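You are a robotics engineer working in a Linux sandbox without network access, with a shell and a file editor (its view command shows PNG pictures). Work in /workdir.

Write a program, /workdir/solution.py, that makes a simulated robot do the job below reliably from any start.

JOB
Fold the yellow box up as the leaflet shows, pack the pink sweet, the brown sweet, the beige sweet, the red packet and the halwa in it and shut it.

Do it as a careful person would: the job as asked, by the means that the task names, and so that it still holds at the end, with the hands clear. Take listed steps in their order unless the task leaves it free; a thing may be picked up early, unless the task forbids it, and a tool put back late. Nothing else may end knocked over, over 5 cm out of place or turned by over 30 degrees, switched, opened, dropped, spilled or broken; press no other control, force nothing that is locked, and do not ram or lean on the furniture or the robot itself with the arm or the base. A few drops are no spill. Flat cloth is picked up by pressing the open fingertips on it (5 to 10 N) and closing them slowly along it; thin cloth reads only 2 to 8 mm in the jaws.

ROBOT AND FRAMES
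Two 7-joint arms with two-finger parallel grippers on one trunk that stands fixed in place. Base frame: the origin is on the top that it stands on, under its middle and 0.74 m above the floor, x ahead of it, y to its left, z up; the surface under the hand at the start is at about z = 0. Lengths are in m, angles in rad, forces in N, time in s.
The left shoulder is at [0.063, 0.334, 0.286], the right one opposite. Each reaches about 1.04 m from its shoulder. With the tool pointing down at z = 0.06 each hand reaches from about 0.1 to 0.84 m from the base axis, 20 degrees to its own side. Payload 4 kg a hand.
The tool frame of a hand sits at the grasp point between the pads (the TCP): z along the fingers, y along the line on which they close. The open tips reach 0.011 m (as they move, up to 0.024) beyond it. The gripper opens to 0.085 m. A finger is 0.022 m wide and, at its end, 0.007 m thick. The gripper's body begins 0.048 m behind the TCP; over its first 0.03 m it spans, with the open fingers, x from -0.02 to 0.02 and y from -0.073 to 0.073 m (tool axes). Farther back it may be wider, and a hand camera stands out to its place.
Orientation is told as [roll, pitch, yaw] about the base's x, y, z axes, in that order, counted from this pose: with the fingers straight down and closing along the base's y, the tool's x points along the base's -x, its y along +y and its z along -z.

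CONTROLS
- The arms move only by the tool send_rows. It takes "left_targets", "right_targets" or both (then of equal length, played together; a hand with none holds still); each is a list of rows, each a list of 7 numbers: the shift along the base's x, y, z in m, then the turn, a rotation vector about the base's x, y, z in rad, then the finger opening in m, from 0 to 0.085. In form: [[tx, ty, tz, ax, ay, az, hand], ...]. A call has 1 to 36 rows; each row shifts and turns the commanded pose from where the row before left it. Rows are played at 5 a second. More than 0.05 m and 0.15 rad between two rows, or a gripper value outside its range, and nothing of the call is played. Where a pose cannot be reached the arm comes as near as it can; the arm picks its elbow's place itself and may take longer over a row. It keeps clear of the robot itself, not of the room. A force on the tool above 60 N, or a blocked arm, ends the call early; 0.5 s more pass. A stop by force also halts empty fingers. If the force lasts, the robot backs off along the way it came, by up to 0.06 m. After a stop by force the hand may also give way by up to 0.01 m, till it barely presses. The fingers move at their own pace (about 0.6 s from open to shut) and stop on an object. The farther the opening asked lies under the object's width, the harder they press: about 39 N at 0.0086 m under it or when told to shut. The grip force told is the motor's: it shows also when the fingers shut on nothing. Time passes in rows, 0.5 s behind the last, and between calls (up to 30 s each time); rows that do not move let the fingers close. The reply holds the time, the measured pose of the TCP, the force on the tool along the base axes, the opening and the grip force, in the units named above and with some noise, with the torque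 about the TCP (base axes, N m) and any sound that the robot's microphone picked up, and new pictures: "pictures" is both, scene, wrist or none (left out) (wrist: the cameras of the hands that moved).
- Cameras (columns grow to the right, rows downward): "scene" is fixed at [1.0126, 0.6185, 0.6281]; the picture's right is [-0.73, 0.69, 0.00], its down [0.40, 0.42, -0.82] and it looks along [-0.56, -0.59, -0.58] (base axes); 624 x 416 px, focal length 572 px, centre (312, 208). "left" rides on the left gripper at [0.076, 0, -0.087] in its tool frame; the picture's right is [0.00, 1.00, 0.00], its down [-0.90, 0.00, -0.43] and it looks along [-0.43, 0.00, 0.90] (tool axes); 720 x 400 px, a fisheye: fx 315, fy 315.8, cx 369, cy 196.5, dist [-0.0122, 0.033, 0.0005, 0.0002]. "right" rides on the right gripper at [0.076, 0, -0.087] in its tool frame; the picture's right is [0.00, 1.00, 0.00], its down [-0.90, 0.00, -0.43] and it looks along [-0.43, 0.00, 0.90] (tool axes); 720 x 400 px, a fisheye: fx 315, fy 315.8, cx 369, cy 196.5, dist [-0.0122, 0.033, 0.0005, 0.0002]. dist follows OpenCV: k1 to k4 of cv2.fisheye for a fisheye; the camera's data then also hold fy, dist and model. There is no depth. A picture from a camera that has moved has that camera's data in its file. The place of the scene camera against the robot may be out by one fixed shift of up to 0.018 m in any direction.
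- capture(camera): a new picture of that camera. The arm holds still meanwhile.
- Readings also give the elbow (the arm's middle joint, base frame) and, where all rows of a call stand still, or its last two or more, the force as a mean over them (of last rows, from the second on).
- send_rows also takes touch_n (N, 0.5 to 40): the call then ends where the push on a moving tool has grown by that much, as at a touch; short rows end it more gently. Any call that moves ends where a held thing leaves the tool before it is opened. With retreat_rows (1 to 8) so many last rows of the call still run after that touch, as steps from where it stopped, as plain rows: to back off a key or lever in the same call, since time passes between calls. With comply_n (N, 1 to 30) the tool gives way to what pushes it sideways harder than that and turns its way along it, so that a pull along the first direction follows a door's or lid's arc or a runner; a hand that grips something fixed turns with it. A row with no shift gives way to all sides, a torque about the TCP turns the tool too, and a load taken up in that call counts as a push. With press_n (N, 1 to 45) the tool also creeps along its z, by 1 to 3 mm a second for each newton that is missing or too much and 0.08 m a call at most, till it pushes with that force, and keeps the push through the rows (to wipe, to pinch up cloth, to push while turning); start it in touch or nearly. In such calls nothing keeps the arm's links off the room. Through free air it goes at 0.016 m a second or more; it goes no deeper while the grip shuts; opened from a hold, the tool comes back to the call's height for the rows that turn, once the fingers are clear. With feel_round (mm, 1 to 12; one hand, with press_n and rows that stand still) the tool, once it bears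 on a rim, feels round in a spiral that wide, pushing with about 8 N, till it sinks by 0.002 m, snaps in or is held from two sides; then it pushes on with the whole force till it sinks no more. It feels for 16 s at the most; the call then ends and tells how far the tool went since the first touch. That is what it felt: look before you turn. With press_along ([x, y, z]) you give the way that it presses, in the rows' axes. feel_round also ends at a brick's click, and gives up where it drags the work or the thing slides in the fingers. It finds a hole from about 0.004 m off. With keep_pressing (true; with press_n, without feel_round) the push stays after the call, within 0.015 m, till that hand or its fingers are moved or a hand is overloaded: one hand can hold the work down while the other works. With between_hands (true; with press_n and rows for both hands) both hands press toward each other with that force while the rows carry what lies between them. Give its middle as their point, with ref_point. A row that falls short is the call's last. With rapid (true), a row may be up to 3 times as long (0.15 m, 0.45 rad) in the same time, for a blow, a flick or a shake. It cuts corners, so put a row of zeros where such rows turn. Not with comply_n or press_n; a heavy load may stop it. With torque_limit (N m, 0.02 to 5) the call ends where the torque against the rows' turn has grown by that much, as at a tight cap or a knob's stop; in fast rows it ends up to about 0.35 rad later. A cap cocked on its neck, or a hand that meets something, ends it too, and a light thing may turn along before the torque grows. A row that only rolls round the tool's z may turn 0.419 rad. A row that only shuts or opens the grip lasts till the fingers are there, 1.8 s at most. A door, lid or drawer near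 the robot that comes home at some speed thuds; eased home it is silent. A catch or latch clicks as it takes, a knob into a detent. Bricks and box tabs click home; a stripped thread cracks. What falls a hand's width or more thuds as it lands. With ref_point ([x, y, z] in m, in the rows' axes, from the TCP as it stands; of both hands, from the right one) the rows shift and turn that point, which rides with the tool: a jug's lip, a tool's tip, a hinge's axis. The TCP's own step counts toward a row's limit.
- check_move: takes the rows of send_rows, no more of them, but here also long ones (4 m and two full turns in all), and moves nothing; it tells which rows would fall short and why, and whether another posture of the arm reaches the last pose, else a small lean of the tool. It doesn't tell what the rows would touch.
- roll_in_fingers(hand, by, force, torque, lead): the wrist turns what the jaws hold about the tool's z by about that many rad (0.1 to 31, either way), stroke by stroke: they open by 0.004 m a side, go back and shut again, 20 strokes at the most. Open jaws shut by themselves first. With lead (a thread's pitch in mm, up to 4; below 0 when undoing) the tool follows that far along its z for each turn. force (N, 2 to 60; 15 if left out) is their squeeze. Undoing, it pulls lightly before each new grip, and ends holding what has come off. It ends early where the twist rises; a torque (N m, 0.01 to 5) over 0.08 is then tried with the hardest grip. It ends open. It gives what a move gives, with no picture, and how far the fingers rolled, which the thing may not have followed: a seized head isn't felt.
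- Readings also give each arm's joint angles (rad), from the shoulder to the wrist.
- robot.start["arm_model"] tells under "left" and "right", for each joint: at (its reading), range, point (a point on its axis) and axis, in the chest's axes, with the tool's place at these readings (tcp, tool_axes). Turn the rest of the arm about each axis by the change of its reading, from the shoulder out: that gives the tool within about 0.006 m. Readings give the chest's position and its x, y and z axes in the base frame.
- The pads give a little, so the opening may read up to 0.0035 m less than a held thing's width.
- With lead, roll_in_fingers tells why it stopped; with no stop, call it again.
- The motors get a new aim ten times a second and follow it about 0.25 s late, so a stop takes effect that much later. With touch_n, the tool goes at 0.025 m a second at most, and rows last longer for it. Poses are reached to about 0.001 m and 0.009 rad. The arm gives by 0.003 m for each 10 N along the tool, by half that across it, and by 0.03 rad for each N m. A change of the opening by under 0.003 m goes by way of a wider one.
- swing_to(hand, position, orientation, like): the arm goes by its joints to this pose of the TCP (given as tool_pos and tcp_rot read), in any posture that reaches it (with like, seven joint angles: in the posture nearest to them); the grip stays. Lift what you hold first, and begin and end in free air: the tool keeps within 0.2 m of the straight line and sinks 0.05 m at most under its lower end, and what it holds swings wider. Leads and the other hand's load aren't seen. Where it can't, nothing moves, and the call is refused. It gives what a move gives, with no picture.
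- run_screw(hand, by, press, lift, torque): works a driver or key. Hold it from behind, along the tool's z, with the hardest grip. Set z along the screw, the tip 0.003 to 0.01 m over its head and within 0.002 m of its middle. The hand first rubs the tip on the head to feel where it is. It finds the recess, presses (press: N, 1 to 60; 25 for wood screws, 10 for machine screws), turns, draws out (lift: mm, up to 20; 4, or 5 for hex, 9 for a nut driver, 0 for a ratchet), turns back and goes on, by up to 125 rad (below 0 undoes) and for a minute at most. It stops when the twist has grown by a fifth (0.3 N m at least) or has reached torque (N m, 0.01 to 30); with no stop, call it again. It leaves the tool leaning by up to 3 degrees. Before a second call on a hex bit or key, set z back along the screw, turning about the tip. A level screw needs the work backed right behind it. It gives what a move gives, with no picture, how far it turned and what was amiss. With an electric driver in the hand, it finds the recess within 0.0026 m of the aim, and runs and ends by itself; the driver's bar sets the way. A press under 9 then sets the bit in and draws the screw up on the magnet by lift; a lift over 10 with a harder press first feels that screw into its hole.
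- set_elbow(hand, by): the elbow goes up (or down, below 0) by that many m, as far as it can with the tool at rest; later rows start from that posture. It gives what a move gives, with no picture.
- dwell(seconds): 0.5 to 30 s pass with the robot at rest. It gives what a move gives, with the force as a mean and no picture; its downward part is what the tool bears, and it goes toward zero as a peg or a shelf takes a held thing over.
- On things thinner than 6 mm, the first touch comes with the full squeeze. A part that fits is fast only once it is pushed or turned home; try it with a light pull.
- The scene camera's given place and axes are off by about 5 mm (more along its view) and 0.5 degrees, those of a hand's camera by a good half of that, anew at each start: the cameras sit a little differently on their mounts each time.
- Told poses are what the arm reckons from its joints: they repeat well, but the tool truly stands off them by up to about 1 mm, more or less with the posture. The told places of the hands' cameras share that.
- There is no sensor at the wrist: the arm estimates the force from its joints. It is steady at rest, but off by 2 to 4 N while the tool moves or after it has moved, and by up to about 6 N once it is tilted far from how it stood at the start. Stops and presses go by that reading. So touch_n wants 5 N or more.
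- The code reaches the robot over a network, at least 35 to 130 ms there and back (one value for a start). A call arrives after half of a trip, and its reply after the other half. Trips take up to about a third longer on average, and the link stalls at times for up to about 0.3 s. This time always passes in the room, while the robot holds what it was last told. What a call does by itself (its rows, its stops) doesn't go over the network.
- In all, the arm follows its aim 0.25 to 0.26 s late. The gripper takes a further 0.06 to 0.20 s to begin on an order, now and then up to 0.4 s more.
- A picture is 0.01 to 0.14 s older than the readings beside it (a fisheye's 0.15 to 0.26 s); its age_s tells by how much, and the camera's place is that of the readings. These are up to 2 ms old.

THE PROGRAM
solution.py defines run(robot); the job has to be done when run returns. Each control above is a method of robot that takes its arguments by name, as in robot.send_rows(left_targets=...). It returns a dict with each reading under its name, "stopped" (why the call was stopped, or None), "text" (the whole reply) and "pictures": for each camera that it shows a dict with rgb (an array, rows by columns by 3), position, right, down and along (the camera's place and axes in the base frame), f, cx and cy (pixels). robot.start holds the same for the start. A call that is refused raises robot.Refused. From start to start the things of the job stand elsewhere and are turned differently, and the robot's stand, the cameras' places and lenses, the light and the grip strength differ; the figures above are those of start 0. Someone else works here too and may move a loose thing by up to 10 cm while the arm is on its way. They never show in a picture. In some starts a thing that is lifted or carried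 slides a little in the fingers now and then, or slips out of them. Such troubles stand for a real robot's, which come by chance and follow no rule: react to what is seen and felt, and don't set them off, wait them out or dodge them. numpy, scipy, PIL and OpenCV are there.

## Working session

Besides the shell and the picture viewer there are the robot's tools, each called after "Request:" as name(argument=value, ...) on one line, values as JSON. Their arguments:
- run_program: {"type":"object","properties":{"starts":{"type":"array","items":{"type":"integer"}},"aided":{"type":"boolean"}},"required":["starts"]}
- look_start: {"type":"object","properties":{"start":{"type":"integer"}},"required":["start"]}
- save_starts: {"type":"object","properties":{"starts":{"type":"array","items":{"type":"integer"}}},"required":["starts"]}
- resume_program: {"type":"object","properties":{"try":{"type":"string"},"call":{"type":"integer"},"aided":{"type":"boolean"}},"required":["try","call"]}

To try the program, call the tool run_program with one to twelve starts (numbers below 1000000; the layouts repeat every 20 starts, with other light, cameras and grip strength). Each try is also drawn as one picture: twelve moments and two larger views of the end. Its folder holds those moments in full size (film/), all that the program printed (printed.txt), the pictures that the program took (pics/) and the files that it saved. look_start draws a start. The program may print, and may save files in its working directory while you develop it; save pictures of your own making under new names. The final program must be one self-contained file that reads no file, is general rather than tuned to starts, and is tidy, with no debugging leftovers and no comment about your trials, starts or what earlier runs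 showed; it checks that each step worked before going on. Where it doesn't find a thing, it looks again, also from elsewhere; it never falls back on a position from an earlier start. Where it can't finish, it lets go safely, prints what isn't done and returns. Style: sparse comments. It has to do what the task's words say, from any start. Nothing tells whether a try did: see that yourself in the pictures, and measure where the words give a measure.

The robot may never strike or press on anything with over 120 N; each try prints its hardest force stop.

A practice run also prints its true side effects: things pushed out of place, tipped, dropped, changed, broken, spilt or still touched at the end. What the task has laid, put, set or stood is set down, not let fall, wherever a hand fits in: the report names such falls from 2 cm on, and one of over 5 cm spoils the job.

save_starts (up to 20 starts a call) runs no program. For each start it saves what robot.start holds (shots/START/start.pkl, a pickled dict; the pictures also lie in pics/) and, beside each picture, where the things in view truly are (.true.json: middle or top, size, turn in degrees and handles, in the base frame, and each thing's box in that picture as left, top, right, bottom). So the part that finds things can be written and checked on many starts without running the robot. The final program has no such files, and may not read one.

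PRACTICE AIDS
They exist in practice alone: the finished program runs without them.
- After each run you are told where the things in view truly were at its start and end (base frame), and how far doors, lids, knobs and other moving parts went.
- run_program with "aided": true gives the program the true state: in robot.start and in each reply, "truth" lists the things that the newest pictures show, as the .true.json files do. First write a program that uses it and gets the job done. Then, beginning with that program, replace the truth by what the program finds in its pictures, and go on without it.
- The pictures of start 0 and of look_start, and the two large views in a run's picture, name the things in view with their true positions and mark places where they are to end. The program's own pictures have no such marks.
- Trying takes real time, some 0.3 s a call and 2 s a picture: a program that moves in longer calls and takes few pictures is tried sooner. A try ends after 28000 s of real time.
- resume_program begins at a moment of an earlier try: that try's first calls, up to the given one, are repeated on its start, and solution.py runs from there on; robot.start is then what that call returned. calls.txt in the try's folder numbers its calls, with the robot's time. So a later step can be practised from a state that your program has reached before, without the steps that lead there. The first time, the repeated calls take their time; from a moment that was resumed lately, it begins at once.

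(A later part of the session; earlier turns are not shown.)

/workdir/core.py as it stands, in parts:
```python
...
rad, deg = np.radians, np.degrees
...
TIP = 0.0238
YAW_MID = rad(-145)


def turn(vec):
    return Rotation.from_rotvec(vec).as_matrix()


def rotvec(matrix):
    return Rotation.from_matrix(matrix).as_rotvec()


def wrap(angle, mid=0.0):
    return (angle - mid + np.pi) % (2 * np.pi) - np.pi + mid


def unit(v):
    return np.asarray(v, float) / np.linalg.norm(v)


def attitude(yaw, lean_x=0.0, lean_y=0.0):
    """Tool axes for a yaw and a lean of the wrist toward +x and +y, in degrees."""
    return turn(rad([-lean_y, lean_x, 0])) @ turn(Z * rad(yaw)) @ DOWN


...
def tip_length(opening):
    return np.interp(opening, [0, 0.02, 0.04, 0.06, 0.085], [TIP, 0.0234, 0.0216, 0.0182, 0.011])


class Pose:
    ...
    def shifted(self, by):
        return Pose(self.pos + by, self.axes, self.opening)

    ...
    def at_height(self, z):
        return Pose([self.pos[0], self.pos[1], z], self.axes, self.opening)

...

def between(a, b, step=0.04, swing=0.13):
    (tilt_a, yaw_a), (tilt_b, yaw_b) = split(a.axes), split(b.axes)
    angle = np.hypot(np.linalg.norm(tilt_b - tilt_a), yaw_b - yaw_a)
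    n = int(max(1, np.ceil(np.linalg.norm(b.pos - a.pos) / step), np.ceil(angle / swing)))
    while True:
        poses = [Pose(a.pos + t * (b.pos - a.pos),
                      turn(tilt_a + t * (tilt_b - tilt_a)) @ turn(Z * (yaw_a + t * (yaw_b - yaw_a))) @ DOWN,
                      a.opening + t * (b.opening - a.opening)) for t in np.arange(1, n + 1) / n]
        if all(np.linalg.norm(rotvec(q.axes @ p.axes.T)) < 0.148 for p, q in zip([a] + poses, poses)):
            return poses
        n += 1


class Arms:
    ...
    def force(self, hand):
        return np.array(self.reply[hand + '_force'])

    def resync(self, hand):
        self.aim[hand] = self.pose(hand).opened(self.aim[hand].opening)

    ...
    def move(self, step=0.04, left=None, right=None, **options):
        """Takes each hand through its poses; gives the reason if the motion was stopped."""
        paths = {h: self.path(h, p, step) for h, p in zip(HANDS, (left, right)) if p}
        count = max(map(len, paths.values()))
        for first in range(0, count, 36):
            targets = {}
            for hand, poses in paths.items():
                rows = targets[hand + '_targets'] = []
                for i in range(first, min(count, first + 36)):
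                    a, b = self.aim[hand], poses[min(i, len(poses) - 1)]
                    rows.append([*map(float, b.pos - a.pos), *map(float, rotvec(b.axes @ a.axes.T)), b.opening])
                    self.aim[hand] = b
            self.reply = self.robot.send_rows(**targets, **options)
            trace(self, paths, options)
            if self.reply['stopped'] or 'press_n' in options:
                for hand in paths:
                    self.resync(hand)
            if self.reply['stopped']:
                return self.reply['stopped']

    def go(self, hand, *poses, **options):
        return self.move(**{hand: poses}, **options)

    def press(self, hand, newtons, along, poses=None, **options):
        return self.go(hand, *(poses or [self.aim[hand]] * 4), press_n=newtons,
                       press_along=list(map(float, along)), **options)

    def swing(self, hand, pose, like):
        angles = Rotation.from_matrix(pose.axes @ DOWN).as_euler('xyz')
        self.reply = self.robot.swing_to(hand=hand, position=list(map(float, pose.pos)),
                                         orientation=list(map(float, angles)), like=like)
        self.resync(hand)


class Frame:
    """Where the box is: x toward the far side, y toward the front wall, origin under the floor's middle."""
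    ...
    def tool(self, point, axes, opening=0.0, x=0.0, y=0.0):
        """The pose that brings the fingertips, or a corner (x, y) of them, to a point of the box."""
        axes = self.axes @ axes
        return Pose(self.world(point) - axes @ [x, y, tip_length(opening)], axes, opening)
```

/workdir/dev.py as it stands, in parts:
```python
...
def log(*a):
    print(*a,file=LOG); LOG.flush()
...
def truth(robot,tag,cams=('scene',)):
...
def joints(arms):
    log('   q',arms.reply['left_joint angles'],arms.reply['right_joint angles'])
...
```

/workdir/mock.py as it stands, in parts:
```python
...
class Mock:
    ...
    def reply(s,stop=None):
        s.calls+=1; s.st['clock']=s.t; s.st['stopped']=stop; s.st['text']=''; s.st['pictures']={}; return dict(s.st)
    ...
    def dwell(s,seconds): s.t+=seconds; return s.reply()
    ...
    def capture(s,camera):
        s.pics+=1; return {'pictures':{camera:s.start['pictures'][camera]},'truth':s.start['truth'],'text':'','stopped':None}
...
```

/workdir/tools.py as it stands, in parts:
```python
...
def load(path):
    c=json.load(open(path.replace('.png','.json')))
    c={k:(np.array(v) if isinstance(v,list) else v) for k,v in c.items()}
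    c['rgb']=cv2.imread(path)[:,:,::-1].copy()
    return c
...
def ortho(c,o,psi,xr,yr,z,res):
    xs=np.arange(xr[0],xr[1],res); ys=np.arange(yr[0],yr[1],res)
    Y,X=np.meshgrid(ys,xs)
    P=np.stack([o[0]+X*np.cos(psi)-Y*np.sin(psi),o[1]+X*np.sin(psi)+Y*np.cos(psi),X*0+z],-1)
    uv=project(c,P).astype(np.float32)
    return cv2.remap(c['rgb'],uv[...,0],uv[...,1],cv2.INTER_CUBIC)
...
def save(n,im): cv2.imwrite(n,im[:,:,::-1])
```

Request:
resume_program(try="007_start3", call=28, aided=true)

```text
start 3: the program ran to its end; ended at 103 s after 31 calls; force stops 0; side effects: sweet box is still touched; picture: runs/009_start3/film.png
truly, at the start (base frame, m): yellow box middle [0.54, -0.046, 0.002], turned 171.0 degrees; sweet middle [0.517, 0.307, 0.014], turned 154.0 degrees; yellow box inside top [0.54, -0.047, 0.003], turned 171.0 degrees; sweet middle [0.432, 0.348, 0.014], turned 154.0 degrees; sweet middle [0.347, 0.39, 0.013], turned 154.0 degrees; red packet middle [0.426, 0.443, 0.014], turned 154.0 degrees; halwa middle [0.516, 0.399, 0.015], turned 64.0 degrees; sweet box leaflet middle [0.196, -0.007, 0.133], turned 89.0 degrees; yellow box right side middle [0.421, -0.026, 0.002], turned to 0.0 degrees (shut 90.0, open 0.0); yellow box right front ear middle [0.439, 0.08, 0.002], turned to -0.0 degrees (shut 90.0, open 0.0); yellow box right back ear middle [0.404, -0.13, 0.002], turned to 0.0 degrees (shut 90.0, open 0.0); yellow box front wall middle [0.558, 0.059, 0.002], turned to -0.0 degrees (shut 90.0, open 0.0); yellow box back wall middle [0.523, -0.15, 0.002], turned to -0.0 degrees (shut 90.0, open 0.0); yellow box wall top middle [0.562, 0.086, 0.002], turned to -0.0 degrees (shut 90.0, open 0.0); yellow box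 right lid wing middle [0.397, -0.234, 0.002], turned to 0.0 degrees (shut 90.0, open 0.0); sweet tray middle [0.453, 0.385, 0.005], turned 64.0 degrees
truly, at the end (base frame, m): yellow box middle [0.542, -0.049, 0.002], turned 169.0 degrees; sweet middle [0.517, 0.307, 0.014], turned 154.0 degrees; yellow box inside top [0.542, -0.05, 0.003], turned 169.0 degrees; sweet middle [0.432, 0.348, 0.014], turned 154.0 degrees; sweet middle [0.347, 0.39, 0.013], turned 154.0 degrees; red packet middle [0.426, 0.443, 0.014], turned 154.0 degrees; halwa middle [0.516, 0.399, 0.015], turned 64.0 degrees; yellow box front wall middle [0.562, 0.055, 0.002], turned to 0.1 degrees (shut 90.0, open 0.0); yellow box wall top middle [0.567, 0.082, 0.002], turned to -0.0 degrees (shut 90.0, open 0.0); yellow box left side middle [0.635, -0.066, 0.026], turned to 94.6 degrees (shut 90.0, open 0.0); yellow box inner wall middle [0.572, 0.109, 0.002], turned to -0.0 degrees (shut 90.0, open 0.0); yellow box left back ear middle [0.634, -0.166, 0.027], turned to -42.3 degrees (shut 90.0, open 0.0); yellow box left front ear middle [0.673, 0.028, 0.027], turned to -42.3 degrees (shut 90.0, open 0.0); yellow box right front ear middle [0.444, 0.08, 0.002], turned to 0.0 degrees (shut 90.0, open 0.0); yellow box right side middle [0.423, -0.026, 0.002], turned to 0.1 degrees (shut 90.0, open 0.0); yellow box back wall middle [0.522, -0.152, 0.002], turned to 0.1 degrees (shut 90.0, open 0.0)
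truly, parts that move: yellow box right side turns from 90 (shut) to 0 (open) degrees: 0 at the start, 0 to 0.1 on the way, 0.1 at the end; yellow box right front ear turns from 90 (shut) to 0 (open) degrees: -0 at the start, -0 to -0 on the way, 0 at the end; yellow box right back ear turns from 90 (shut) to 0 (open) degrees: 0 at the start, 0 to 0 on the way, 0 at the end; yellow box front wall turns from 90 (shut) to 0 (open) degrees: -0 at the start, -0 to 0.1 on the way, 0.1 at the end; yellow box back wall turns from 90 (shut) to 0 (open) degrees: -0 at the start, -0 to 0.1 on the way, 0.1 at the end; yellow box wall top turns from 90 (shut) to 0 (open) degrees: -0 at the start, -0 to -0 on the way, -0 at the end; yellow box right lid wing turns from 90 (shut) to 0 (open) degrees: 0 at the start, 0 to 0 on the way, 0 at the end; yellow box inner wall turns from 90 (shut) to 0 (open) degrees: -0 at the start, -0 to -0 on the way, -0 at the end
```

```bash
cd /workdir; cat runs/009_start3/log.txt; grep -v '^  ' runs/008_start3/log.txt
```

```text
# start [0.54, -0.047, 0.002] 170.0 0 bw=0 fw=0 iw=-0 lbe=0 lfe=0 ls=65 rfe=0 rs=0 wt=-0
  35.8 r tip[130 -28  69] e1/0 F[ 1 -2 -1] w0.0 
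# free [0.54, -0.047, 0.002] 170.0 0 bw=0 fw=0 iw=-0 lbe=0 lfe=0 ls=65 rfe=0 rs=0 wt=-0
  38.4 r tip[ 81 -30  31] e4/0 F[ 5 -1  3] w0.0 
# over 140 [0.54, -0.047, 0.002] 170.0 0 bw=0 fw=0 iw=-0 lbe=-0 lfe=-0 ls=134 rfe=0 rs=0 wt=-0
  40.8 r tip[146 -30  70] e0/0 F[ 2 -1  0] w0.0 
# rest [0.54, -0.047, 0.002] 169.0 0 bw=0 fw=0 iw=-0 lbe=-0 lfe=-0 ls=69 rfe=0 rs=0 wt=-0
  43.5 r tip[ 82 -28  30] e4/0 F[ 7 -1  2] w0.0 
# over 140 [0.54, -0.048, 0.002] 169.0 0 bw=0 fw=0 iw=-0 lbe=-2 lfe=-2 ls=136 rfe=0 rs=0 wt=-0
  51.6 r tip[146 -26  71] e1/0 F[2 0 1] w0.0 
# rest [0.54, -0.048, 0.002] 169.0 0 bw=0 fw=0 iw=-0 lbe=-1 lfe=-1 ls=79 rfe=0 rs=0 wt=-0
  54.4 r tip[ 79 -27  28] e10/1 F[ 8 -1  8] w0.0 
# over 155 [0.54, -0.048, 0.002] 169.0 0 bw=0 fw=0 iw=-0 lbe=-9 lfe=-10 ls=140 rfe=0 rs=0 wt=-0
  57.0 r tip[146 -27  71] e1/0 F[ 1 -1  0] w0.0 
# rest [0.541, -0.048, 0.002] 169.0 0 bw=0 fw=0 iw=-0 lbe=-1 lfe=-1 ls=81 rfe=0 rs=0 wt=-0
  60.1 r tip[ 77 -28  26] e16/1 F[ 7 -3 18] w0.0 
# over 168 [0.541, -0.048, 0.001] 169.0 0 bw=0 fw=0 iw=-0 lbe=-18 lfe=-18 ls=144 rfe=0 rs=0 wt=-0
  62.9 r tip[144 -27  70] e1/0 F[ 2 -1  0] w0.0 
# rest [0.541, -0.048, 0.002] 169.0 0 bw=0 fw=0 iw=-0 lbe=-8 lfe=-8 ls=82 rfe=0 rs=0 wt=-0
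  66.1 r tip[ 76 -27  23] e20/1 F[ 6 -3 24] w0.0 
# over 178 [0.541, -0.048, 0.001] 169.0 0 bw=0 fw=0 iw=-0 lbe=-30 lfe=-30 ls=148 rfe=0 rs=0 wt=-0
  69.9 r tip[145 -26  71] e1/0 F[ 1  0 -1] w0.0 
# rest [0.541, -0.048, 0.002] 169.0 0 bw=0 fw=0 iw=-0 lbe=-18 lfe=-18 ls=85 rfe=0 rs=0 wt=-0
  73.2 r tip[ 75 -27  21] e17/1 F[ 5 -5 23] w0.0 
# over 178 [0.541, -0.048, 0.001] 169.0 0 bw=0 fw=0 iw=-0 lbe=-77 lfe=-77 ls=160 rfe=0 rs=0 wt=-0
  81.8 r tip[144 -26  70] e2/0 F[ 1 -1  0] w0.0 
# rest [0.541, -0.048, 0.002] 169.0 0 bw=0 fw=0 iw=-0 lbe=-42 lfe=-42 ls=95 rfe=0 rs=0 wt=-0
# later [0.542, -0.049, 0.002] 169.0 0 bw=0 fw=0 iw=-0 lbe=-42 lfe=-42 ls=95 rfe=0 rs=0 wt=-0
# start [0.54, -0.046, 0.002] 171.0 0 bw=-0 fw=-0 rbe=0 rfe=-0 rlw=0 rs=0 wt=-0
d [0, 0, 2] [-0.7  0.4  0.3] [ 0.002 -0.    -0.   ] [ 0.3 -0.4  1.6]
d [0, 0, -4] [-0.2  0.4  4.2] [-0.     0.    -0.002] [-2.1  1.4  8.5]
d [0, 0, -10] [-0.2  0.4  9.9] [-0.001  0.    -0.002] [-5.5  4.2 18.7]
d [0, 0, -16] [-0.1  0.4 15.8] [-0.003  0.001 -0.003] [-8.8  6.9 29.2]
d [-4, 0, -16] [ 3.7  0.4 15.8] [-0.003 -0.01  -0.001] [-3.5  5.7 26.9]
d [-8, 0, -16] [ 7.4  0.4 15.8] [-0.006 -0.019  0.002] [ 2.3  3.3 24.9]
d [-8, 4, -16] [ 7.4 -3.4 15.8] [-0.011 -0.021  0.001] [ 3.4 -1.8 23.3]
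d [-8, -4, -16] [ 7.4  4.2 15.8] [ 0.001 -0.018  0.007] [ 0.6  8.7 26. ]
d [0, 0, -16] [ 0.   0.2 15.8] [-0.004 -0.001 -0.004] [-8.5  6.9 28.3]
d [0, 0, -4] [0.  0.1 4.1] [-0.     0.    -0.002] [-2.4  1.9  8.3]
d [6, 0, -4] [-1.5 -0.7  4. ] [-0.001  0.002 -0.003] [-5.2  0.5  9.3]
d [14, 0, -4] [-1.4 -0.8  4.3] [-0.001  0.002 -0.003] [-3.6  0.6  7.4]
d [14, 0, 5] [-0.2  0.1  0.9] [ 0.002 -0.    -0.   ] [-1.  -0.9  0.4]
d [0, 0, 2] [ 0.1  1.7 -0.7] [ 0.002 -0.     0.001] [ 1.  -0.8  0.2]
d [0, 0, -4] [0.2 2.  4.2] [ 0.004 -0.001  0.001] [-1.9 -1.1 11.3]
d [0, 0, -10] [ 0.2  2.  10.2] [ 0.005 -0.001  0.001] [-4.7 -3.8 25.7]
d [0, 0, -16] [ 0.2  1.9 16.2] [ 0.007 -0.001  0.001] [-7.6 -6.5 39.7]
d [-4, 0, -16] [ 4.2  1.9 16.2] [ 0.008 -0.005  0.002] [-0.8 -6.4 38.1]
d [-8, 0, -16] [ 8.1  1.8 16.2] [ 0.009 -0.008 -0.   ] [ 4.  -5.7 36.9]
d [-8, 4, -16] [ 8.1 -2.  16.2] [ 0.003 -0.008 -0.001] [  4.7 -11.8  38.4]
d [-8, -4, -16] [ 8.   5.7 16.2] [ 0.019 -0.011  0.001] [ 6.1 -0.3 35. ]
d [0, 0, -16] [ 0.2  1.9 16.2] [ 0.007 -0.001  0.   ] [-7.4 -5.9 40. ]
d [0, 0, -4] [0.2 2.  4.2] [ 0.004 -0.001  0.   ] [-2.1 -1.1 12.1]
d [6, 0, -4] [-2.9  1.9  4.2] [0.002 0.003 0.003] [-5.8 -1.5 13.6]
d [14, 0, -4] [-2.6  2.9  4.3] [0.003 0.003 0.005] [-5.4 -0.2 13. ]
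d [14, 0, 5] [ 0.7  1.4 -0.8] [ 0.002 -0.     0.001] [ 0.9 -0.3 -0.5]
d [0, 0, 2] [ 1.   1.3 -1.3] [ 0.002 -0.     0.001] [ 2.  -1.2  0.3]
d [0, 0, -4] [1.3 1.5 3.9] [ 0.002 -0.     0.001] [-0.9 -2.2  8.7]
d [0, 0, -10] [1.3 1.5 9.8] [ 0.004 -0.003  0.001] [-3.4 -3.3 17.6]
d [0, 0, -16] [ 1.4  1.5 15.6] [ 0.005 -0.003  0.001] [-7.4 -4.8 27.1]
d [-4, 0, -16] [ 5.3  1.5 15.6] [ 0.004 -0.01   0.002] [-1.9 -4.7 25.6]
d [-8, 0, -16] [ 9.1  1.5 15.7] [ 0.007 -0.02   0.002] [ 5.6 -2.9 22.5]
d [-8, 4, -16] [ 9.  -2.4 15.7] [-0.    -0.019 -0.001] [ 5.4 -6.9 23.1]
d [-8, -4, -16] [ 8.9  5.4 15.8] [ 0.015 -0.024  0.002] [ 6.9  1.5 21. ]
d [0, 0, -16] [ 1.5  1.6 15.6] [ 0.005 -0.003  0.001] [-8.4 -4.6 27.2]
d [0, 0, -4] [1.5 1.7 3.9] [ 0.003 -0.002  0.001] [-1.  -1.7  8.1]
d [6, 0, -4] [0.4 2.3 4.1] [ 0.003 -0.     0.001] [-2.7 -1.6  8.2]
d [14, 0, -4] [0.6 2.2 3.9] [ 0.003 -0.     0.001] [-1.8 -1.8  7.5]
d [14, 0, 5] [ 1.2  1.3 -0.9] [ 0.002 -0.     0.001] [ 1.8 -0.8 -0.4]
```

View /workdir/runs/009_start3/film.png

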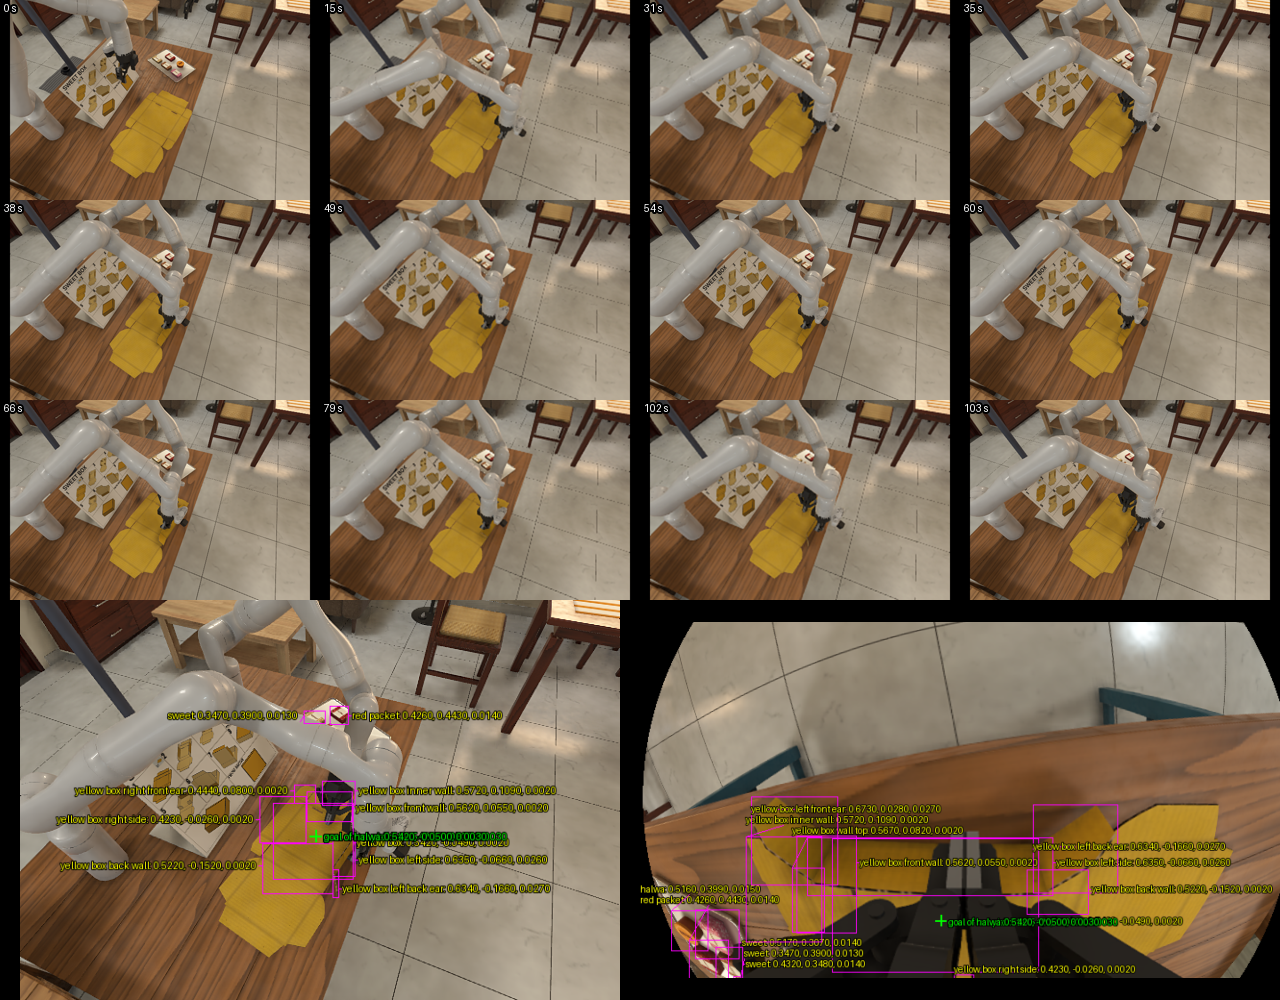

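```bash
cd /workdir
python3 - <<'E'
import pickle,numpy as np
np.set_printoptions(precision=4,suppress=True,linewidth=200)
s=pickle.load(open('shots/3/start.pkl','rb'))
print(s.keys()); 
for h in ('left','right'):
    m=s['arm_model'][h]; print(h,m)
E
ls runs/008_start3
```

```text
dict_keys(['stopped', 'text', 'clock', 'left_tool_pos', 'left_tcp_rot', 'left_force', 'left_wrist_torque', 'left_grip_width', 'left_grasp_force', 'left_joint angles', 'left_elbow', 'right_tool_pos', 'right_tcp_rot', 'right_force', 'right_wrist_torque', 'right_grip_width', 'right_grasp_force', 'right_joint angles', 'right_elbow', 'chest position', 'chest axes', 'pictures', 'arm_model'])
left {'at': [-0.28955, 0.50824, 0.47839, 1.36642, -0.23283, 1.32191, -2.36928], 'range': [[-3.05433, 3.05433], [-2.19911, 2.19911], [-3.05433, 3.05433], [0.03491, 2.53073], [-3.05433, 3.05433], [-2.04204, 2.04204], [-3.05433, 3.05433]], 'point': [[0.06, 0.33, -0.1283], [0.0585, 0.3352, 0.0], [0.1548, 0.3705, 0.1838], [0.2569, 0.395, 0.3662], [0.4056, 0.5315, 0.3136], [0.4792, 0.6031, 0.2875], [0.4793, 0.6031, 0.1201]], 'axis': [[0.0, 0.0, -1.0], [-0.2856, 0.9584, 0.0], [0.4663, 0.139, 0.8736], [-0.639, 0.7359, 0.224], [0.6936, 0.6771, -0.2457], [-0.6985, 0.7156, 0.0003], [0.0002, 0.0007, -1.0]], 'slides': [False, False, False, False, False, False, False], 'tcp': [0.4794, 0.6032, -0.022], 'tool_axes': [[-1.0, -0.0009, -0.0002], [-0.0009, 1.0, 0.0007], [0.0002, 0.0007, -1.0]]}
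right {'at': [0.74211, 0.37053, -0.05236, 1.56608, 0.02042, 1.20532, 2.34293], 'range': [[-3.05433, 3.05433], [-2.19911, 2.19911], [-3.05433, 3.05433], [0.03491, 2.53073], [-3.05433, 3.05433], [-2.04204, 2.04204], [-3.05433, 3.05433]], 'point': [[0.06, -0.33, -0.1283], [0.0636, -0.334, 0.0], [0.1241, -0.2872, 0.1961], [0.1757, -0.2312, 0.3924], [0.3071, -0.0873, 0.318], [0.376, -0.0163, 0.2802], [0.3759, -0.0162, 0.1127]], 'axis': [[0.0, 0.0, 1.0], [-0.6759, 0.737, 0.0], [-0.2669, -0.2448, -0.9321], [-0.7109, 0.7031, 0.0189], [-0.652, -0.6688, 0.3573], [-0.7161, 0.698, -0.0002], [-0.0002, 0.0, 1.0]], 'slides': [False, False, False, False, False, False, False], 'tcp': [0.3759, -0.0162, -0.0293], 'tool_axes': [[-1.0, 0.0004, -0.0002], [0.0004, 1.0, 0.0], [0.0002, 0.0, -1.0]]}
cal.pkl
calls.txt
film
film.png
log.txt
pics
printed.txt
solution.py
```

```bash
cd /workdir; cat > fitc.py <<'E'
import pickle,numpy as np
from scipy.optimize import nnls
exec(open('core.py').read())
np.set_printoptions(precision=4,suppress=True,linewidth=200)
s=pickle.load(open('shots/3/start.pkl','rb'))
def jac(m,q):
    pts=np.array(m['point']+[m['tcp']]); ax=np.array(m['axis'])
    for i,d in enumerate(np.subtract(q,m['at'])):
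        R=turn(ax[i]*d); pts[i+1:]=pts[i]+(pts[i+1:]-pts[i])@R.T; ax[i+1:]=ax[i+1:]@R.T
    return np.vstack([np.cross(ax,pts[-1]-pts[:-1]).T,ax.T]),pts[-1]
D=pickle.load(open('runs/008_start3/cal.pkl','rb'))
A=[];b=[]
for g in range(3):
    d0=D[g*13+1]
    for d in D[g*13+2:g*13+10]:
        J,p=jac(s['arm_model'][d[0]],d[7])
        w=np.r_[d[5]-d0[5],np.subtract(d[6],d0[6])]
        e=np.r_[(d[3]-d[1])-(d0[3]-d0[1]),0.1*(rotvec(d[4]@d[2].T)-rotvec(d0[4]@d0[2].T))]
        M=J*(J.T@w); M[3:]*=0.1
        A.append(M); b.append(e)
        print(d[0],w.round(2),(J.T@w).round(1),np.subtract(d[7],d0[7]).round(3))
A=np.vstack(A); b=np.concatenate(b)
c,_=nnls(A,b); print(c,1/np.maximum(c,1e-9))
print(np.c_[(A@c).reshape(-1,6),b.reshape(-1,6)]*1000)
E
python3 fitc.py
```

```text
left [-3.4   2.8  10.2   0.03  0.07 -0.03] [-0.3 -4.5 -1.1 -0.1 -0.3  1.5 -0. ] [-0.002  0.001  0.     0.     0.     0.     0.003]
left [-6.7   5.5  20.7   0.04  0.14 -0.04] [-0.6 -9.2 -2.3 -0.3 -0.7  3.  -0. ] [-0.004  0.003 -0.002  0.    -0.001  0.001  0.007]
left [-1.4   4.3  18.4   0.06  0.03 -0.03] [-1.6 -9.5 -1.2 -2.8 -0.9  1.2  0. ] [-0.005 -0.002 -0.007  0.012 -0.007 -0.018  0.015]
left [ 4.4   1.9  16.4  -0.02 -0.07 -0.03] [ -2.3 -10.   -0.7  -5.7  -1.4  -0.6   0.1] [-0.009 -0.005 -0.013  0.026 -0.014 -0.035  0.024]
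left [ 5.5  -3.2  14.8  -0.08 -0.17  0.05] [-0.2 -9.8 -2.7 -6.7 -2.3 -0.8  0. ] [-0.014 -0.005 -0.02   0.03  -0.019 -0.041  0.035]
left [ 2.7   7.3  17.5   0.16 -0.12  0.04] [-4.5 -9.9  1.6 -4.3 -0.4 -0.4  0. ] [ 0.    -0.007 -0.006  0.025 -0.01  -0.034  0.014]
left [-6.4   5.5  19.8   0.02  0.1   0.08] [-0.8 -8.8 -2.  -0.3 -0.7  2.8 -0.1] [-0.002  0.003 -0.002  0.    -0.003  0.     0.007]
left [-0.3   0.5  -0.2  -0.07 -0.07  0.09] [-0.2  0.1  0.2  0.2  0.  -0.  -0. ] [ 0.002  0.001  0.003 -0.002 -0.001  0.001  0.   ]
right [-2.8  -2.7  14.4  -0.08  0.05  0.03] [ 0.  -4.5  1.1  0.2  0.5  1.   0. ] [-0.002 -0.002 -0.002  0.     0.    -0.002  0.   ]
right [-5.7  -5.4  28.4  -0.07  0.06  0.06] [ 0.  -9.   2.   0.5  0.9  2.   0.1] [-0.005 -0.002 -0.004  0.001 -0.002 -0.004  0.002]
right [ 1.1  -5.3  26.8  -0.09  0.23  0.07] [-1.8 -9.1  4.3 -1.9  1.   0.   0.1] [-0.004 -0.004 -0.006  0.005 -0.004 -0.011  0.004]
right [ 5.9  -4.6  25.6  -0.1   0.21  0.14] [-2.9 -9.3  5.7 -4.   1.  -1.5  0.1] [-0.004 -0.007 -0.009  0.01  -0.005 -0.018  0.004]
right [  6.6  -10.7   27.1   -0.3    0.21   0.2 ] [-4.9 -8.3  8.  -1.8  2.3 -1.4  0.2] [ 0.005 -0.002  0.001  0.003  0.002 -0.009 -0.01 ]
right [ 8.    0.8  23.7   0.04  0.38  0.19] [ -1.8 -10.2   4.5  -6.8   0.   -2.2   0.2] [-0.012 -0.012 -0.018  0.017 -0.012 -0.032  0.014]
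right [-5.5  -4.8  28.7  -0.24  0.16 -0.05] [ 0.1 -9.1  2.   0.3  0.8  2.  -0.1] [-0.007 -0.004 -0.007  0.001  0.002 -0.006 -0.001]
right [-0.2   0.    0.8  -0.18  0.12 -0.09] [-0.  -0.1  0.   0.2  0.   0.2 -0.1] [-0.004 -0.002 -0.006  0.     0.007 -0.002 -0.008]
right [-2.5  -1.1   8.9  -0.04  0.09  0.  ] [-0.  -4.4  1.  -0.7  0.3  0.9 -0. ] [-0.002 -0.002 -0.002  0.004 -0.002 -0.004  0.002]
right [-6.5  -2.6  18.4  -0.12  0.13  0.02] [ 0.2 -8.8  1.9 -0.9  0.7  2.2  0. ] [-0.004 -0.002 -0.004  0.004  0.    -0.005  0.003]
right [-1.   -2.5  16.9  -0.05  0.04 -0.06] [-1.2 -9.2  3.2 -2.7  0.6  0.3 -0.1] [ 0.002 -0.005 -0.004  0.014 -0.002 -0.018  0.005]
right [ 6.5  -0.7  13.8   0.02 -0.19 -0.01] [-2.  -9.4  4.1 -5.6  0.2 -2.3 -0. ] [ 0.005 -0.012 -0.006  0.03  -0.003 -0.037  0.008]
right [ 6.3  -4.7  14.4  -0.06 -0.22 -0.01] [-4.2 -9.   6.  -4.5  1.3 -2.2 -0. ] [ 0.009 -0.01  -0.002  0.027  0.    -0.033  0.   ]
right [ 7.8   3.7  12.3   0.08 -0.28 -0.14] [ 0.  -9.6  2.3 -7.  -1.1 -2.8 -0.1] [ 0.002 -0.017 -0.011  0.041 -0.005 -0.047  0.015]
right [-7.5  -2.4  18.5  -0.02 -0.07 -0.11] [ 0.4 -8.9  1.6 -0.7  0.5  2.3 -0.1] [-0.005 -0.002 -0.009  0.004  0.004 -0.007  0.   ]
right [-0.1   0.5  -0.6   0.1  -0.4  -0.18] [ 0.1 -0.1 -0.1 -0.2 -0.3 -0.4 -0.2] [ 0.005  0.002  0.014  0.002 -0.014  0.003  0.008]
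[0.0017 0.0021 0.0009 0.     0.0057 0.0043 0.0084] [5.8553e+02 4.6653e+02 1.1720e+03 1.0000e+09 1.7412e+02 2.3377e+02 1.1874e+02]
[[ 0.477  -1.4646  6.02   -0.5582 -0.3201 -0.1709  0.      0.      5.7    -0.0988  0.0157  0.    ]
 [ 1.0621 -3.0763 12.3114 -1.1586 -0.657  -0.3018  0.1     0.     11.6    -0.2962  0.0474 -0.1   ]
 [ 4.3834 -1.5367 12.1016 -0.984  -1.3757  0.3618  3.9     0.     11.6    -0.2649 -1.0093  0.1007]
 [ 7.6123 -0.9083 12.529  -0.9534 -2.1023  1.0504  7.6     0.     11.6    -0.5177 -1.9322  0.4524]
 [ 6.4989 -4.1475 12.9641 -1.3141 -1.9695  1.0252  7.6    -3.8    11.6    -1.0556 -2.1031  0.3084]
 [ 8.7451  2.7659 11.5722 -0.4972 -2.1926  1.1114  7.6     3.8    11.6     0.1211 -1.7752  0.8969]
 [ 1.3232 -2.7261 11.8071 -1.1049 -0.6286 -0.138   0.2    -0.2    11.6    -0.3237 -0.1231 -0.1997]
 [ 0.1369  0.3477 -0.2095  0.0373  0.0233  0.0729  0.2    -0.3    -0.1     0.      0.      0.    ]
 [ 0.1549  1.4039  3.8311  0.6465 -0.0629  0.1813  0.      0.      6.      0.0988 -0.0156 -0.    ]
 [ 0.2934  2.8777  7.6062  1.3027 -0.1281  0.3482  0.     -0.1    12.      0.2963 -0.0467 -0.    ]
 [ 4.5198  1.5803  7.857   1.3251 -1.0862 -0.0614  4.     -0.1    12.      0.4316 -0.473   0.0018]
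 [ 7.576   1.0071  8.1721  1.4044 -1.8377 -0.2716  7.9    -0.2    12.      0.4828 -0.7858 -0.1965]
 [ 9.0739 -2.3576  7.5177  0.744  -1.8773 -0.0897  7.9    -4.     12.     -0.1101 -0.6919 -0.2986]
 [ 7.7579  3.3072  8.8736  1.9298 -2.1386 -0.4442  7.8     3.7    12.      1.4554 -1.0403 -0.092 ]
 [ 0.2657  3.0263  7.6967  1.3531 -0.1245  0.2062  0.     -0.1    12.      0.2963 -0.0471 -0.1   ]
 [-0.2163 -0.0389  0.0635 -0.0024  0.0765 -0.0781  0.      0.      0.     -0.     -0.0002 -0.1   ]
 [ 0.9842  0.7     5.6349  0.3918 -0.4101  0.042   0.      0.      5.9     0.1664 -0.2287  0.0004]
 [ 1.3391  1.3488 11.2519  0.7101 -0.6402  0.174   0.1     0.     11.7     0.2652 -0.2443  0.0005]
 [ 4.7666 -0.0732 11.8316  0.7625 -1.5326 -0.2083  4.      0.     11.7     0.1562 -0.9357  0.0022]
 [ 8.7961 -0.294  12.2327  1.0019 -2.708  -0.4799  7.8     0.     11.8     0.4944 -2.0014  0.0095]
 [ 9.9238 -4.9451 11.9313  0.2808 -2.7149 -0.5926  7.7    -3.9    11.8    -0.1999 -1.8924 -0.2971]
 [ 8.3021  4.2794 12.329   1.7579 -2.8676 -0.5584  7.6     3.9    11.9     1.2535 -2.3234  0.0189]
 [ 1.0907  2.0262 11.3632  0.8408 -0.5969  0.0547  0.2     0.1    11.7     0.2652 -0.2443  0.0005]
 [ 0.4503  0.6563  0.0985  0.1712 -0.1658 -0.2119  0.2     0.2     0.      0.0676 -0.2131  0.0003]]
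```

```bash
cd /workdir; python3 - <<'E'
import json,numpy as np,glob
for n in range(20):
    T={}
    for f in glob.glob(f'shots/{n}/pics/*.true.json'):
        for t in json.load(open(f))['things']: T[t['name']]=t
    b=T['yellow box']; l=T.get('sweet box leaflet'); tr=T.get('sweet tray')
    s='%2d box %.3f %.3f psi %4.0f'%(n,*b['centre'][:2],(b['yaw']+360)%360-180)
    if l: s+=' | leaf %s yaw %.0f size %s'%(l['centre'],l['yaw'],l['size'])
    if tr:
        a=np.radians(tr['yaw']); R=np.array([[np.cos(a),-np.sin(a)],[np.sin(a),np.cos(a)]])
        c=np.array([[i*tr['size'][0]/2,j*tr['size'][1]/2] for i in(-1,1) for j in (-1,1)])@R.T+tr['centre'][:2]
        s+=' | tray %s %.0f low corner %s'%(tr['centre'][:2],tr['yaw'],c[c[:,1].argmin()].round(3))
    print(s)
E
ls v | head -80
```

```text
 0 box 0.544 -0.019 psi   13 | leaf [0.224, -0.055, 0.133] yaw 93 size [0.42, 0.193, 0.265] | tray [0.488, 0.319] 93 low corner [0.343 0.216]
 1 box 0.553 -0.084 psi   28 | leaf [0.265, -0.082, 0.133] yaw 97 size [0.42, 0.193, 0.265] | tray [0.373, 0.42] 89 low corner [0.521 0.322]
 2 box 0.575 0.099 psi  144 | leaf [0.268, 0.014, 0.133] yaw 75 size [0.42, 0.193, 0.265] | tray [0.466, 0.532] 90 low corner [0.616 0.437]
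 3 box 0.540 -0.046 psi   -9 | leaf [0.196, -0.007, 0.133] yaw 89 size [0.42, 0.193, 0.265] | tray [0.453, 0.385] 64 low corner [0.546 0.234]
 4 box 0.536 -0.065 psi   10 | leaf [0.217, -0.054, 0.133] yaw 86 size [0.42, 0.193, 0.265] | tray [0.522, 0.313] 144 low corner [0.511 0.136]
 5 box 0.546 -0.129 psi   -9 | leaf [0.285, -0.135, 0.133] yaw 87 size [0.42, 0.193, 0.265] | tray [0.519, 0.27] -115 low corner [0.615 0.121]
 6 box 0.540 -0.089 psi   10 | leaf [0.235, -0.19, 0.133] yaw 92 size [0.42, 0.193, 0.265] | tray [0.568, 0.263] 14 low corner [0.512 0.094]
 7 box 0.607 -0.142 psi    8 | leaf [0.27, -0.172, 0.133] yaw 101 size [0.42, 0.193, 0.265] | tray [0.572, 0.284] -100 low corner [0.703 0.164]
 8 box 0.551 0.004 psi   29 | leaf [0.259, -0.05, 0.133] yaw 97 size [0.42, 0.193, 0.265] | tray [0.456, 0.361] -166 low corner [0.4   0.192]
 9 box 0.543 -0.017 psi   33 | leaf [0.221, 0.001, 0.133] yaw 84 size [0.42, 0.193, 0.265] | tray [0.493, 0.417] -17 low corner [0.54  0.246]
10 box 0.576 -0.124 psi   13 | leaf [0.276, -0.16, 0.133] yaw 94 size [0.42, 0.193, 0.265] | tray [0.439, 0.232] -115 low corner [0.535 0.083]
11 box 0.600 0.009 psi  -31 | leaf [0.263, -0.007, 0.133] yaw 78 size [0.42, 0.193, 0.265] | tray [0.376, 0.389] -103 low corner [0.501 0.263]
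12 box 0.612 0.002 psi    9 | leaf [0.25, -0.098, 0.133] yaw 98 size [0.42, 0.193, 0.265] | tray [0.464, 0.36] 40 low corner [0.488 0.184]
13 box 0.564 0.013 psi  -28 | leaf [0.248, -0.042, 0.133] yaw 75 size [0.42, 0.193, 0.265] | tray [0.528, 0.312] 91 low corner [0.38  0.214]
14 box 0.546 0.046 psi  -12 | leaf [0.196, -0.029, 0.133] yaw 80 size [0.42, 0.193, 0.265] | tray [0.453, 0.469] 83 low corner [0.59  0.356]
15 box 0.582 -0.095 psi   16 | leaf [0.275, -0.198, 0.133] yaw 88 size [0.42, 0.193, 0.265] | tray [0.503, 0.277] -8 low corner [0.576 0.115]
16 box 0.567 -0.145 psi   27 | leaf [0.274, -0.142, 0.133] yaw 99 size [0.42, 0.193, 0.265] | tray [0.397, 0.281] 1 low corner [0.305 0.129]
17 box 0.597 -0.001 psi   -7 | leaf [0.263, 0.019, 0.133] yaw 86 size [0.42, 0.193, 0.265] | tray [0.533, 0.433] -117 low corner [0.624 0.28 ]
18 box 0.568 -0.037 psi   23 | leaf [0.284, -0.15, 0.133] yaw 98 size [0.42, 0.193, 0.265] | tray [0.444, 0.311] -150 low corner [0.437 0.134]
19 box 0.608 -0.094 psi   -6 | leaf [0.263, -0.184, 0.133] yaw 99 size [0.42, 0.193, 0.265] | tray [0.419, 0.271] -18 low corner [0.463 0.099]
a.png
b.png
c.png
```

View /workdir/start0/pics/000_scene.png

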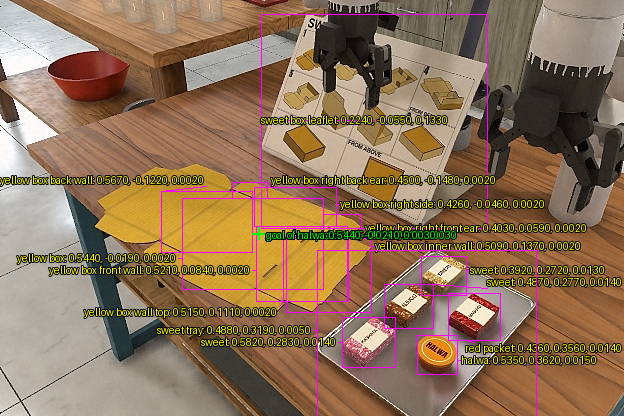

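```bash
cd /workdir; cat > sheet.py <<'E'
from tools import *
ims=[]
for n in range(20):
    c=load(f'shots/{n}/pics/000_scene.png')
    xr,yr,res=(0.25,0.85),(-0.7,0.5),0.004
    im=ortho(c,(0,0),0,xr,yr,0,res).copy()
    for y in(-0.47,-0.35,0): im[::2,int((y-yr[0])/res)]=(0,255,255)
    for x in(0.43,0.72): im[int((x-xr[0])/res),::2]=(0,255,255)
    cv2.putText(im,str(n),(3,14),0,0.5,(255,0,0),2); ims.append(im[:150,:300])
save('v/a.png',np.vstack([np.hstack(ims[i:i+4]) for i in range(0,20,4)]))
E
python3 sheet.py
```

```text
(no output)
```

View /workdir/v/a.png

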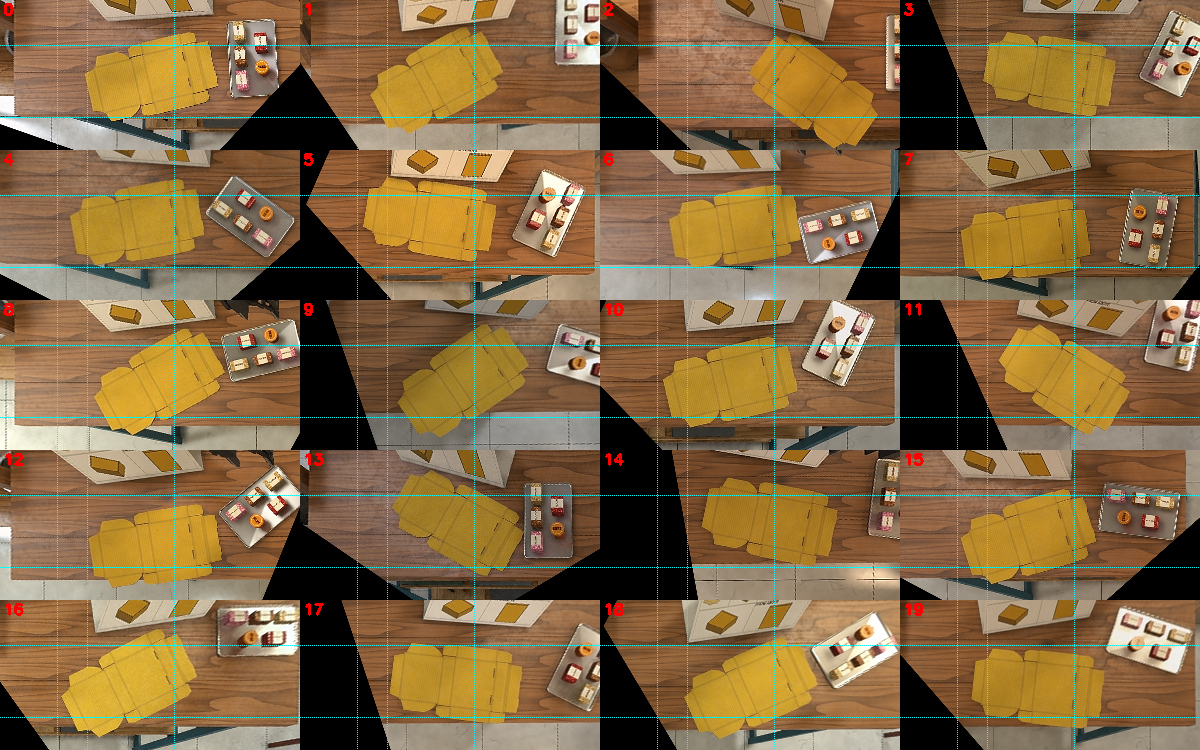

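```bash
cd /workdir; cp exp.py exp_008.py
python3 - <<'E'
s=open('core.py').read()
s=s.replace("""YAW_MID = rad(-145)
""","""YAW_MID = rad(-145)
SHOULDER = {'left': np.array([0.063, 0.334, 0.286]), 'right': np.array([0.063, -0.334, 0.286])}
WRIST_TO_TIP, REACH = 0.333, 0.69
COMPLIANCE = np.array([[0.69, 0, 0.25], [0, 0.95, 0], [0.25, 0, 0.67]]) / 1000
""")
s=s.replace("""def between(a, b""",'''def give(hand, pos, force):
    """How far beyond a contact the arm must aim to press on it with this force."""
    out = unit((pos - SHOULDER[hand]) * [1, 1, 0])
    basis = np.array([out, np.cross(Z, out), Z])
    return basis.T @ COMPLIANCE @ basis @ force


def pressing(hand, pose, force):
    return pose.shifted(give(hand, pose.pos, force))


def in_reach(hand, pose):
    """Leans the tool about its tip toward the shoulder where the arm would be too stretched."""
    tip, axes = pose.tip(), pose.axes
    for _ in range(3):
        home = SHOULDER[hand] - (tip - WRIST_TO_TIP * axes[:, 2])
        excess = max(np.linalg.norm(home) - REACH, 0)
        axes = turn(unit(np.cross(-axes[:, 2], home)) * excess / WRIST_TO_TIP) @ axes
    return Pose(tip - axes[:, 2] * tip_length(pose.opening), axes, pose.opening)


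def against(pose, normal):
    """Backs the shut fingertips off along a surface's normal till they only touch it."""
    return pose.shifted(normal * (np.abs(normal @ pose.axes[:, :2]) @ [0.011, 0.007]))


def between(a, b''')
s=s.replace("""            if self.reply['stopped'] or 'press_n' in options:
                for hand in paths:
                    self.resync(hand)
            if self.reply['stopped']:
                return""","""            if self.reply['stopped']:
                for hand in paths:
                    self.resync(hand)
                return""")
a=s.index("    def press(self"); b=s.index("    def swing(self")
s=s[:a]+'''    def over(self, hand, pose, height):
        """The way to a pose from above, travelling with the fingertips at this height or more."""
        here = self.aim[hand]
        up = lambda p: p.shifted(Z * max(0, height - p.tip()[2]))
        return [up(here), in_reach(hand, up(pose)), pose.shifted(Z * 0.012), pose]

    def lag(self, hand):
        return self.pose(hand).pos - self.aim[hand].pos

'''+s[b:]
open('core.py','w').write(s)
E
cat > fold.py <<'E'


SIDE_X, FRONT_Y, HINGE_Z, CARD = 0.0965, 0.0815, 0.0015, 0.003
WALL, WING_X, LID_END, TUCK, FRONT_END = 0.048, 0.0926, -0.283, 0.038, 0.183
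FOLDING_PLACE = Frame(0.58, -0.15, 0)
LEFT_HOLD, RIGHT_HOLD = attitude(-90, -8, 30), attitude(-270, 0, -30)


def slide(arms, box, goal):
    """One stroke of dragging the card under two fingertips."""
    spin = np.clip(wrap(goal.yaw - box.yaw), -rad(52), rad(52))
    shift = goal.origin - box.origin
    steps = int(max(np.linalg.norm(shift) / 0.012, abs(spin) / 0.09)) + 2
    down, stroke = {}, {}
    for hand, side, axes in (('left', 1, attitude(-90, 0, 18)), ('right', -1, attitude(-270, 0, -18))):
        tips = [box.origin + t * shift + side * 0.11 * turn(Z * spin * (t - 0.5)) @ Y + Z * CARD
                for t in np.linspace(0, 1, steps + 1)]
        touch = [against(Pose(tip - axes[:, 2] * TIP, axes, 0), Z) for tip in tips]
        down[hand] = arms.over(hand, touch[0].shifted(Z * 0.002), 0.08)
        stroke[hand] = [pressing(hand, touch[0], -8 * Z)] * 2
        stroke[hand] += [pressing(hand, b, 3.5 * unit(b.pos - a.pos + 1e-6) - 8 * Z) for a, b in zip(touch, touch[1:])]
        stroke[hand] += [stroke[hand][-1], touch[-1], touch[-1].shifted(Z * 0.03)]
    arms.move(**down)
    arms.move(**stroke)


def hold(arms, hand, box, point, axes, force, height=0.08, **other):
    touch = against(box.tool([*point, CARD], axes), Z)
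    firm = pressing(hand, touch, box.axes @ force)
    arms.move(**{hand: arms.over(hand, touch.shifted(Z * 0.002), height) + between(touch, firm, 0.008)}, **other)


class Crease:
    """A level fold line, worked with the narrow side of the shut fingers."""

    def __init__(self, hand, box, hinge, out, reach, axes):
        self.hand, self.box, self.out, self.reach, self.axes = hand, box, out, reach, axes
        self.hinge = np.array([*hinge, HINGE_Z])

    def place(self, point, force=(0, 0, 0)):
        pose = self.box.tool(self.hinge + point, self.axes, x=-0.011 * np.sign(self.axes[:, 0] @ self.out))
        return pressing(self.hand, pose, self.box.axes @ force)

    def at(self, angle, radius, inward=0.0, onward=0.0):
        along = self.out * np.cos(rad(angle)) + Z * np.sin(rad(angle))
        across = Z * np.cos(rad(angle)) - self.out * np.sin(rad(angle))
        return self.place(radius * along - CARD / 2 * across, onward * across - inward * along)

    def beside(self, angle):
        r, a = self.reach, rad(angle)
        return self.place(self.out * (r * np.cos(a) + CARD / 2 * np.sin(a)) + Z * max(0.002, r * np.sin(a) - 0.012),
                          -4 * self.out)


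def prise(arms, crease, height=0.08, force=17, top=50):
    """Lifts a flat panel by friction on its edge, and lets it spring back to a slant."""
    hand, r = crease.hand, crease.reach
    poses = arms.over(hand, crease.at(0, r + 0.007).shifted(Z * 0.002), height)
    poses += [crease.at(0, r + 0.007, 0, -3), crease.at(0, r + 0.003, 0, -3)]
    poses += [crease.at(0, r, force * t, -3) for t in (0, 0.3, 0.6, 1, 1)]
    arms.go(hand, *poses)
    arms.go(hand, *[crease.at(a, r, force, min(a / 4, 4)) for a in np.linspace(0, top, 14)])
    lifted = np.linalg.norm(arms.lag(hand)) > 0.005
    truth(arms.robot, 'prised %s' % lifted)
    arms.go(hand, crease.at(top, r + 0.008), crease.at(top / 2, r + 0.008), crease.at(4, r + 0.008))
    return lifted


def fold_over(arms, crease, angle, seconds):
    hand, radius = crease.hand, crease.reach - 0.012
    arc = np.linspace(90, angle, 8)
    arms.go(hand, *[crease.beside(a) for a in range(10, 90, 8)],
            *[crease.at(a, radius, 0, 0.12 * rad(a) / radius) for a in arc])
    arms.robot.dwell(seconds=seconds)
    truth(arms.robot, 'over')
    back = [crease.at(a, radius) for a in np.linspace(angle - 15, 75, 5)]
    arms.go(hand, *back, back[-1].shifted(Z * 0.04))


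def fold_ear(arms, hand, box, side, end, axes, angle=135):
    hinge = np.array([side * (SIDE_X + 0.004), end * 0.0785, 0.027])
    poses = []
    for a in rad([-22, *np.arange(0, angle, 12), angle, angle - 25, angle - 50, angle - 70]):
        along = end * Y * np.cos(a) - side * X * np.sin(a)
        normal = side * X * np.cos(a) + end * Y * np.sin(a)
        pose = in_reach(hand, box.tool(hinge + along * 0.04 + normal * CARD / 2, axes))
        poses.append(against(pose, box.axes @ normal))
    arms.go(hand, *arms.over(hand, poses[0], 0.075), *poses[1:-3])
    arms.robot.dwell(seconds=4)
    truth(arms.robot, 'ear over')
    arms.go(hand, *poses[-3:], poses[-1].shifted(Z * 0.05))
E
cat > exp.py <<'E'
def run(robot):
    arms=Arms(robot); box=truth(robot,'start')
    arms.swing('left',Pose([0.5,0.2,0.25],attitude(-90),0),[0.2,0.5,0,1.5,0,1.2,-1.2])
    arms.go('right',Pose([0.55,-0.2,0.2],attitude(-270),0)); joints(arms)
    for i in range(5):
        if np.linalg.norm(box.origin-FOLDING_PLACE.origin)<0.008 and abs(box.yaw)<rad(3): break
        slide(arms,box,FOLDING_PLACE); box=truth(robot,'slid')
    for side in (1,-1):
        axes=attitude(-180,-5 if side>0 else 0)
        hold(arms,'left',box,(-side*0.045,0.025),LEFT_HOLD,[side*8,0,-35],right=[arms.aim['right'].at_height(0.11),box.tool([side*0.15,-0.04,0.085],axes)])
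        joints(arms)
        box=truth(robot,'held')
        c=Crease('right',box,(side*SIDE_X,-0.005),side*X,WALL,axes)
        if prise(arms,c):
            box=c.box=truth(robot,'released')
            fold_over(arms,c,138,5)
        box=truth(robot,'rest')
    for side in (-1,1):
        fold_ear(arms,'right',box,side,-1,attitude(-270)); box=truth(robot,'ear rest')
    arms.go('left',arms.aim['left'].at_height(0.11),box.tool([-0.11,0.12,0.085],attitude(-90)))
    hold(arms,'right',box,(0,-0.03),RIGHT_HOLD,[0,0,-20])
    for side in (-1,1):
        fold_ear(arms,'left',box,side,1,attitude(-90)); box=truth(robot,'ear rest')
    robot.capture(camera='left'); joints(arms)
    log(time.time()-T0)
E
cat > build.sh <<'E'
cat core.py dev.py fold.py exp.py > solution.py && python3 mock.py ${1:-3}
E
sh build.sh
```

```text
ok: t=112 calls=35 pics=21
```

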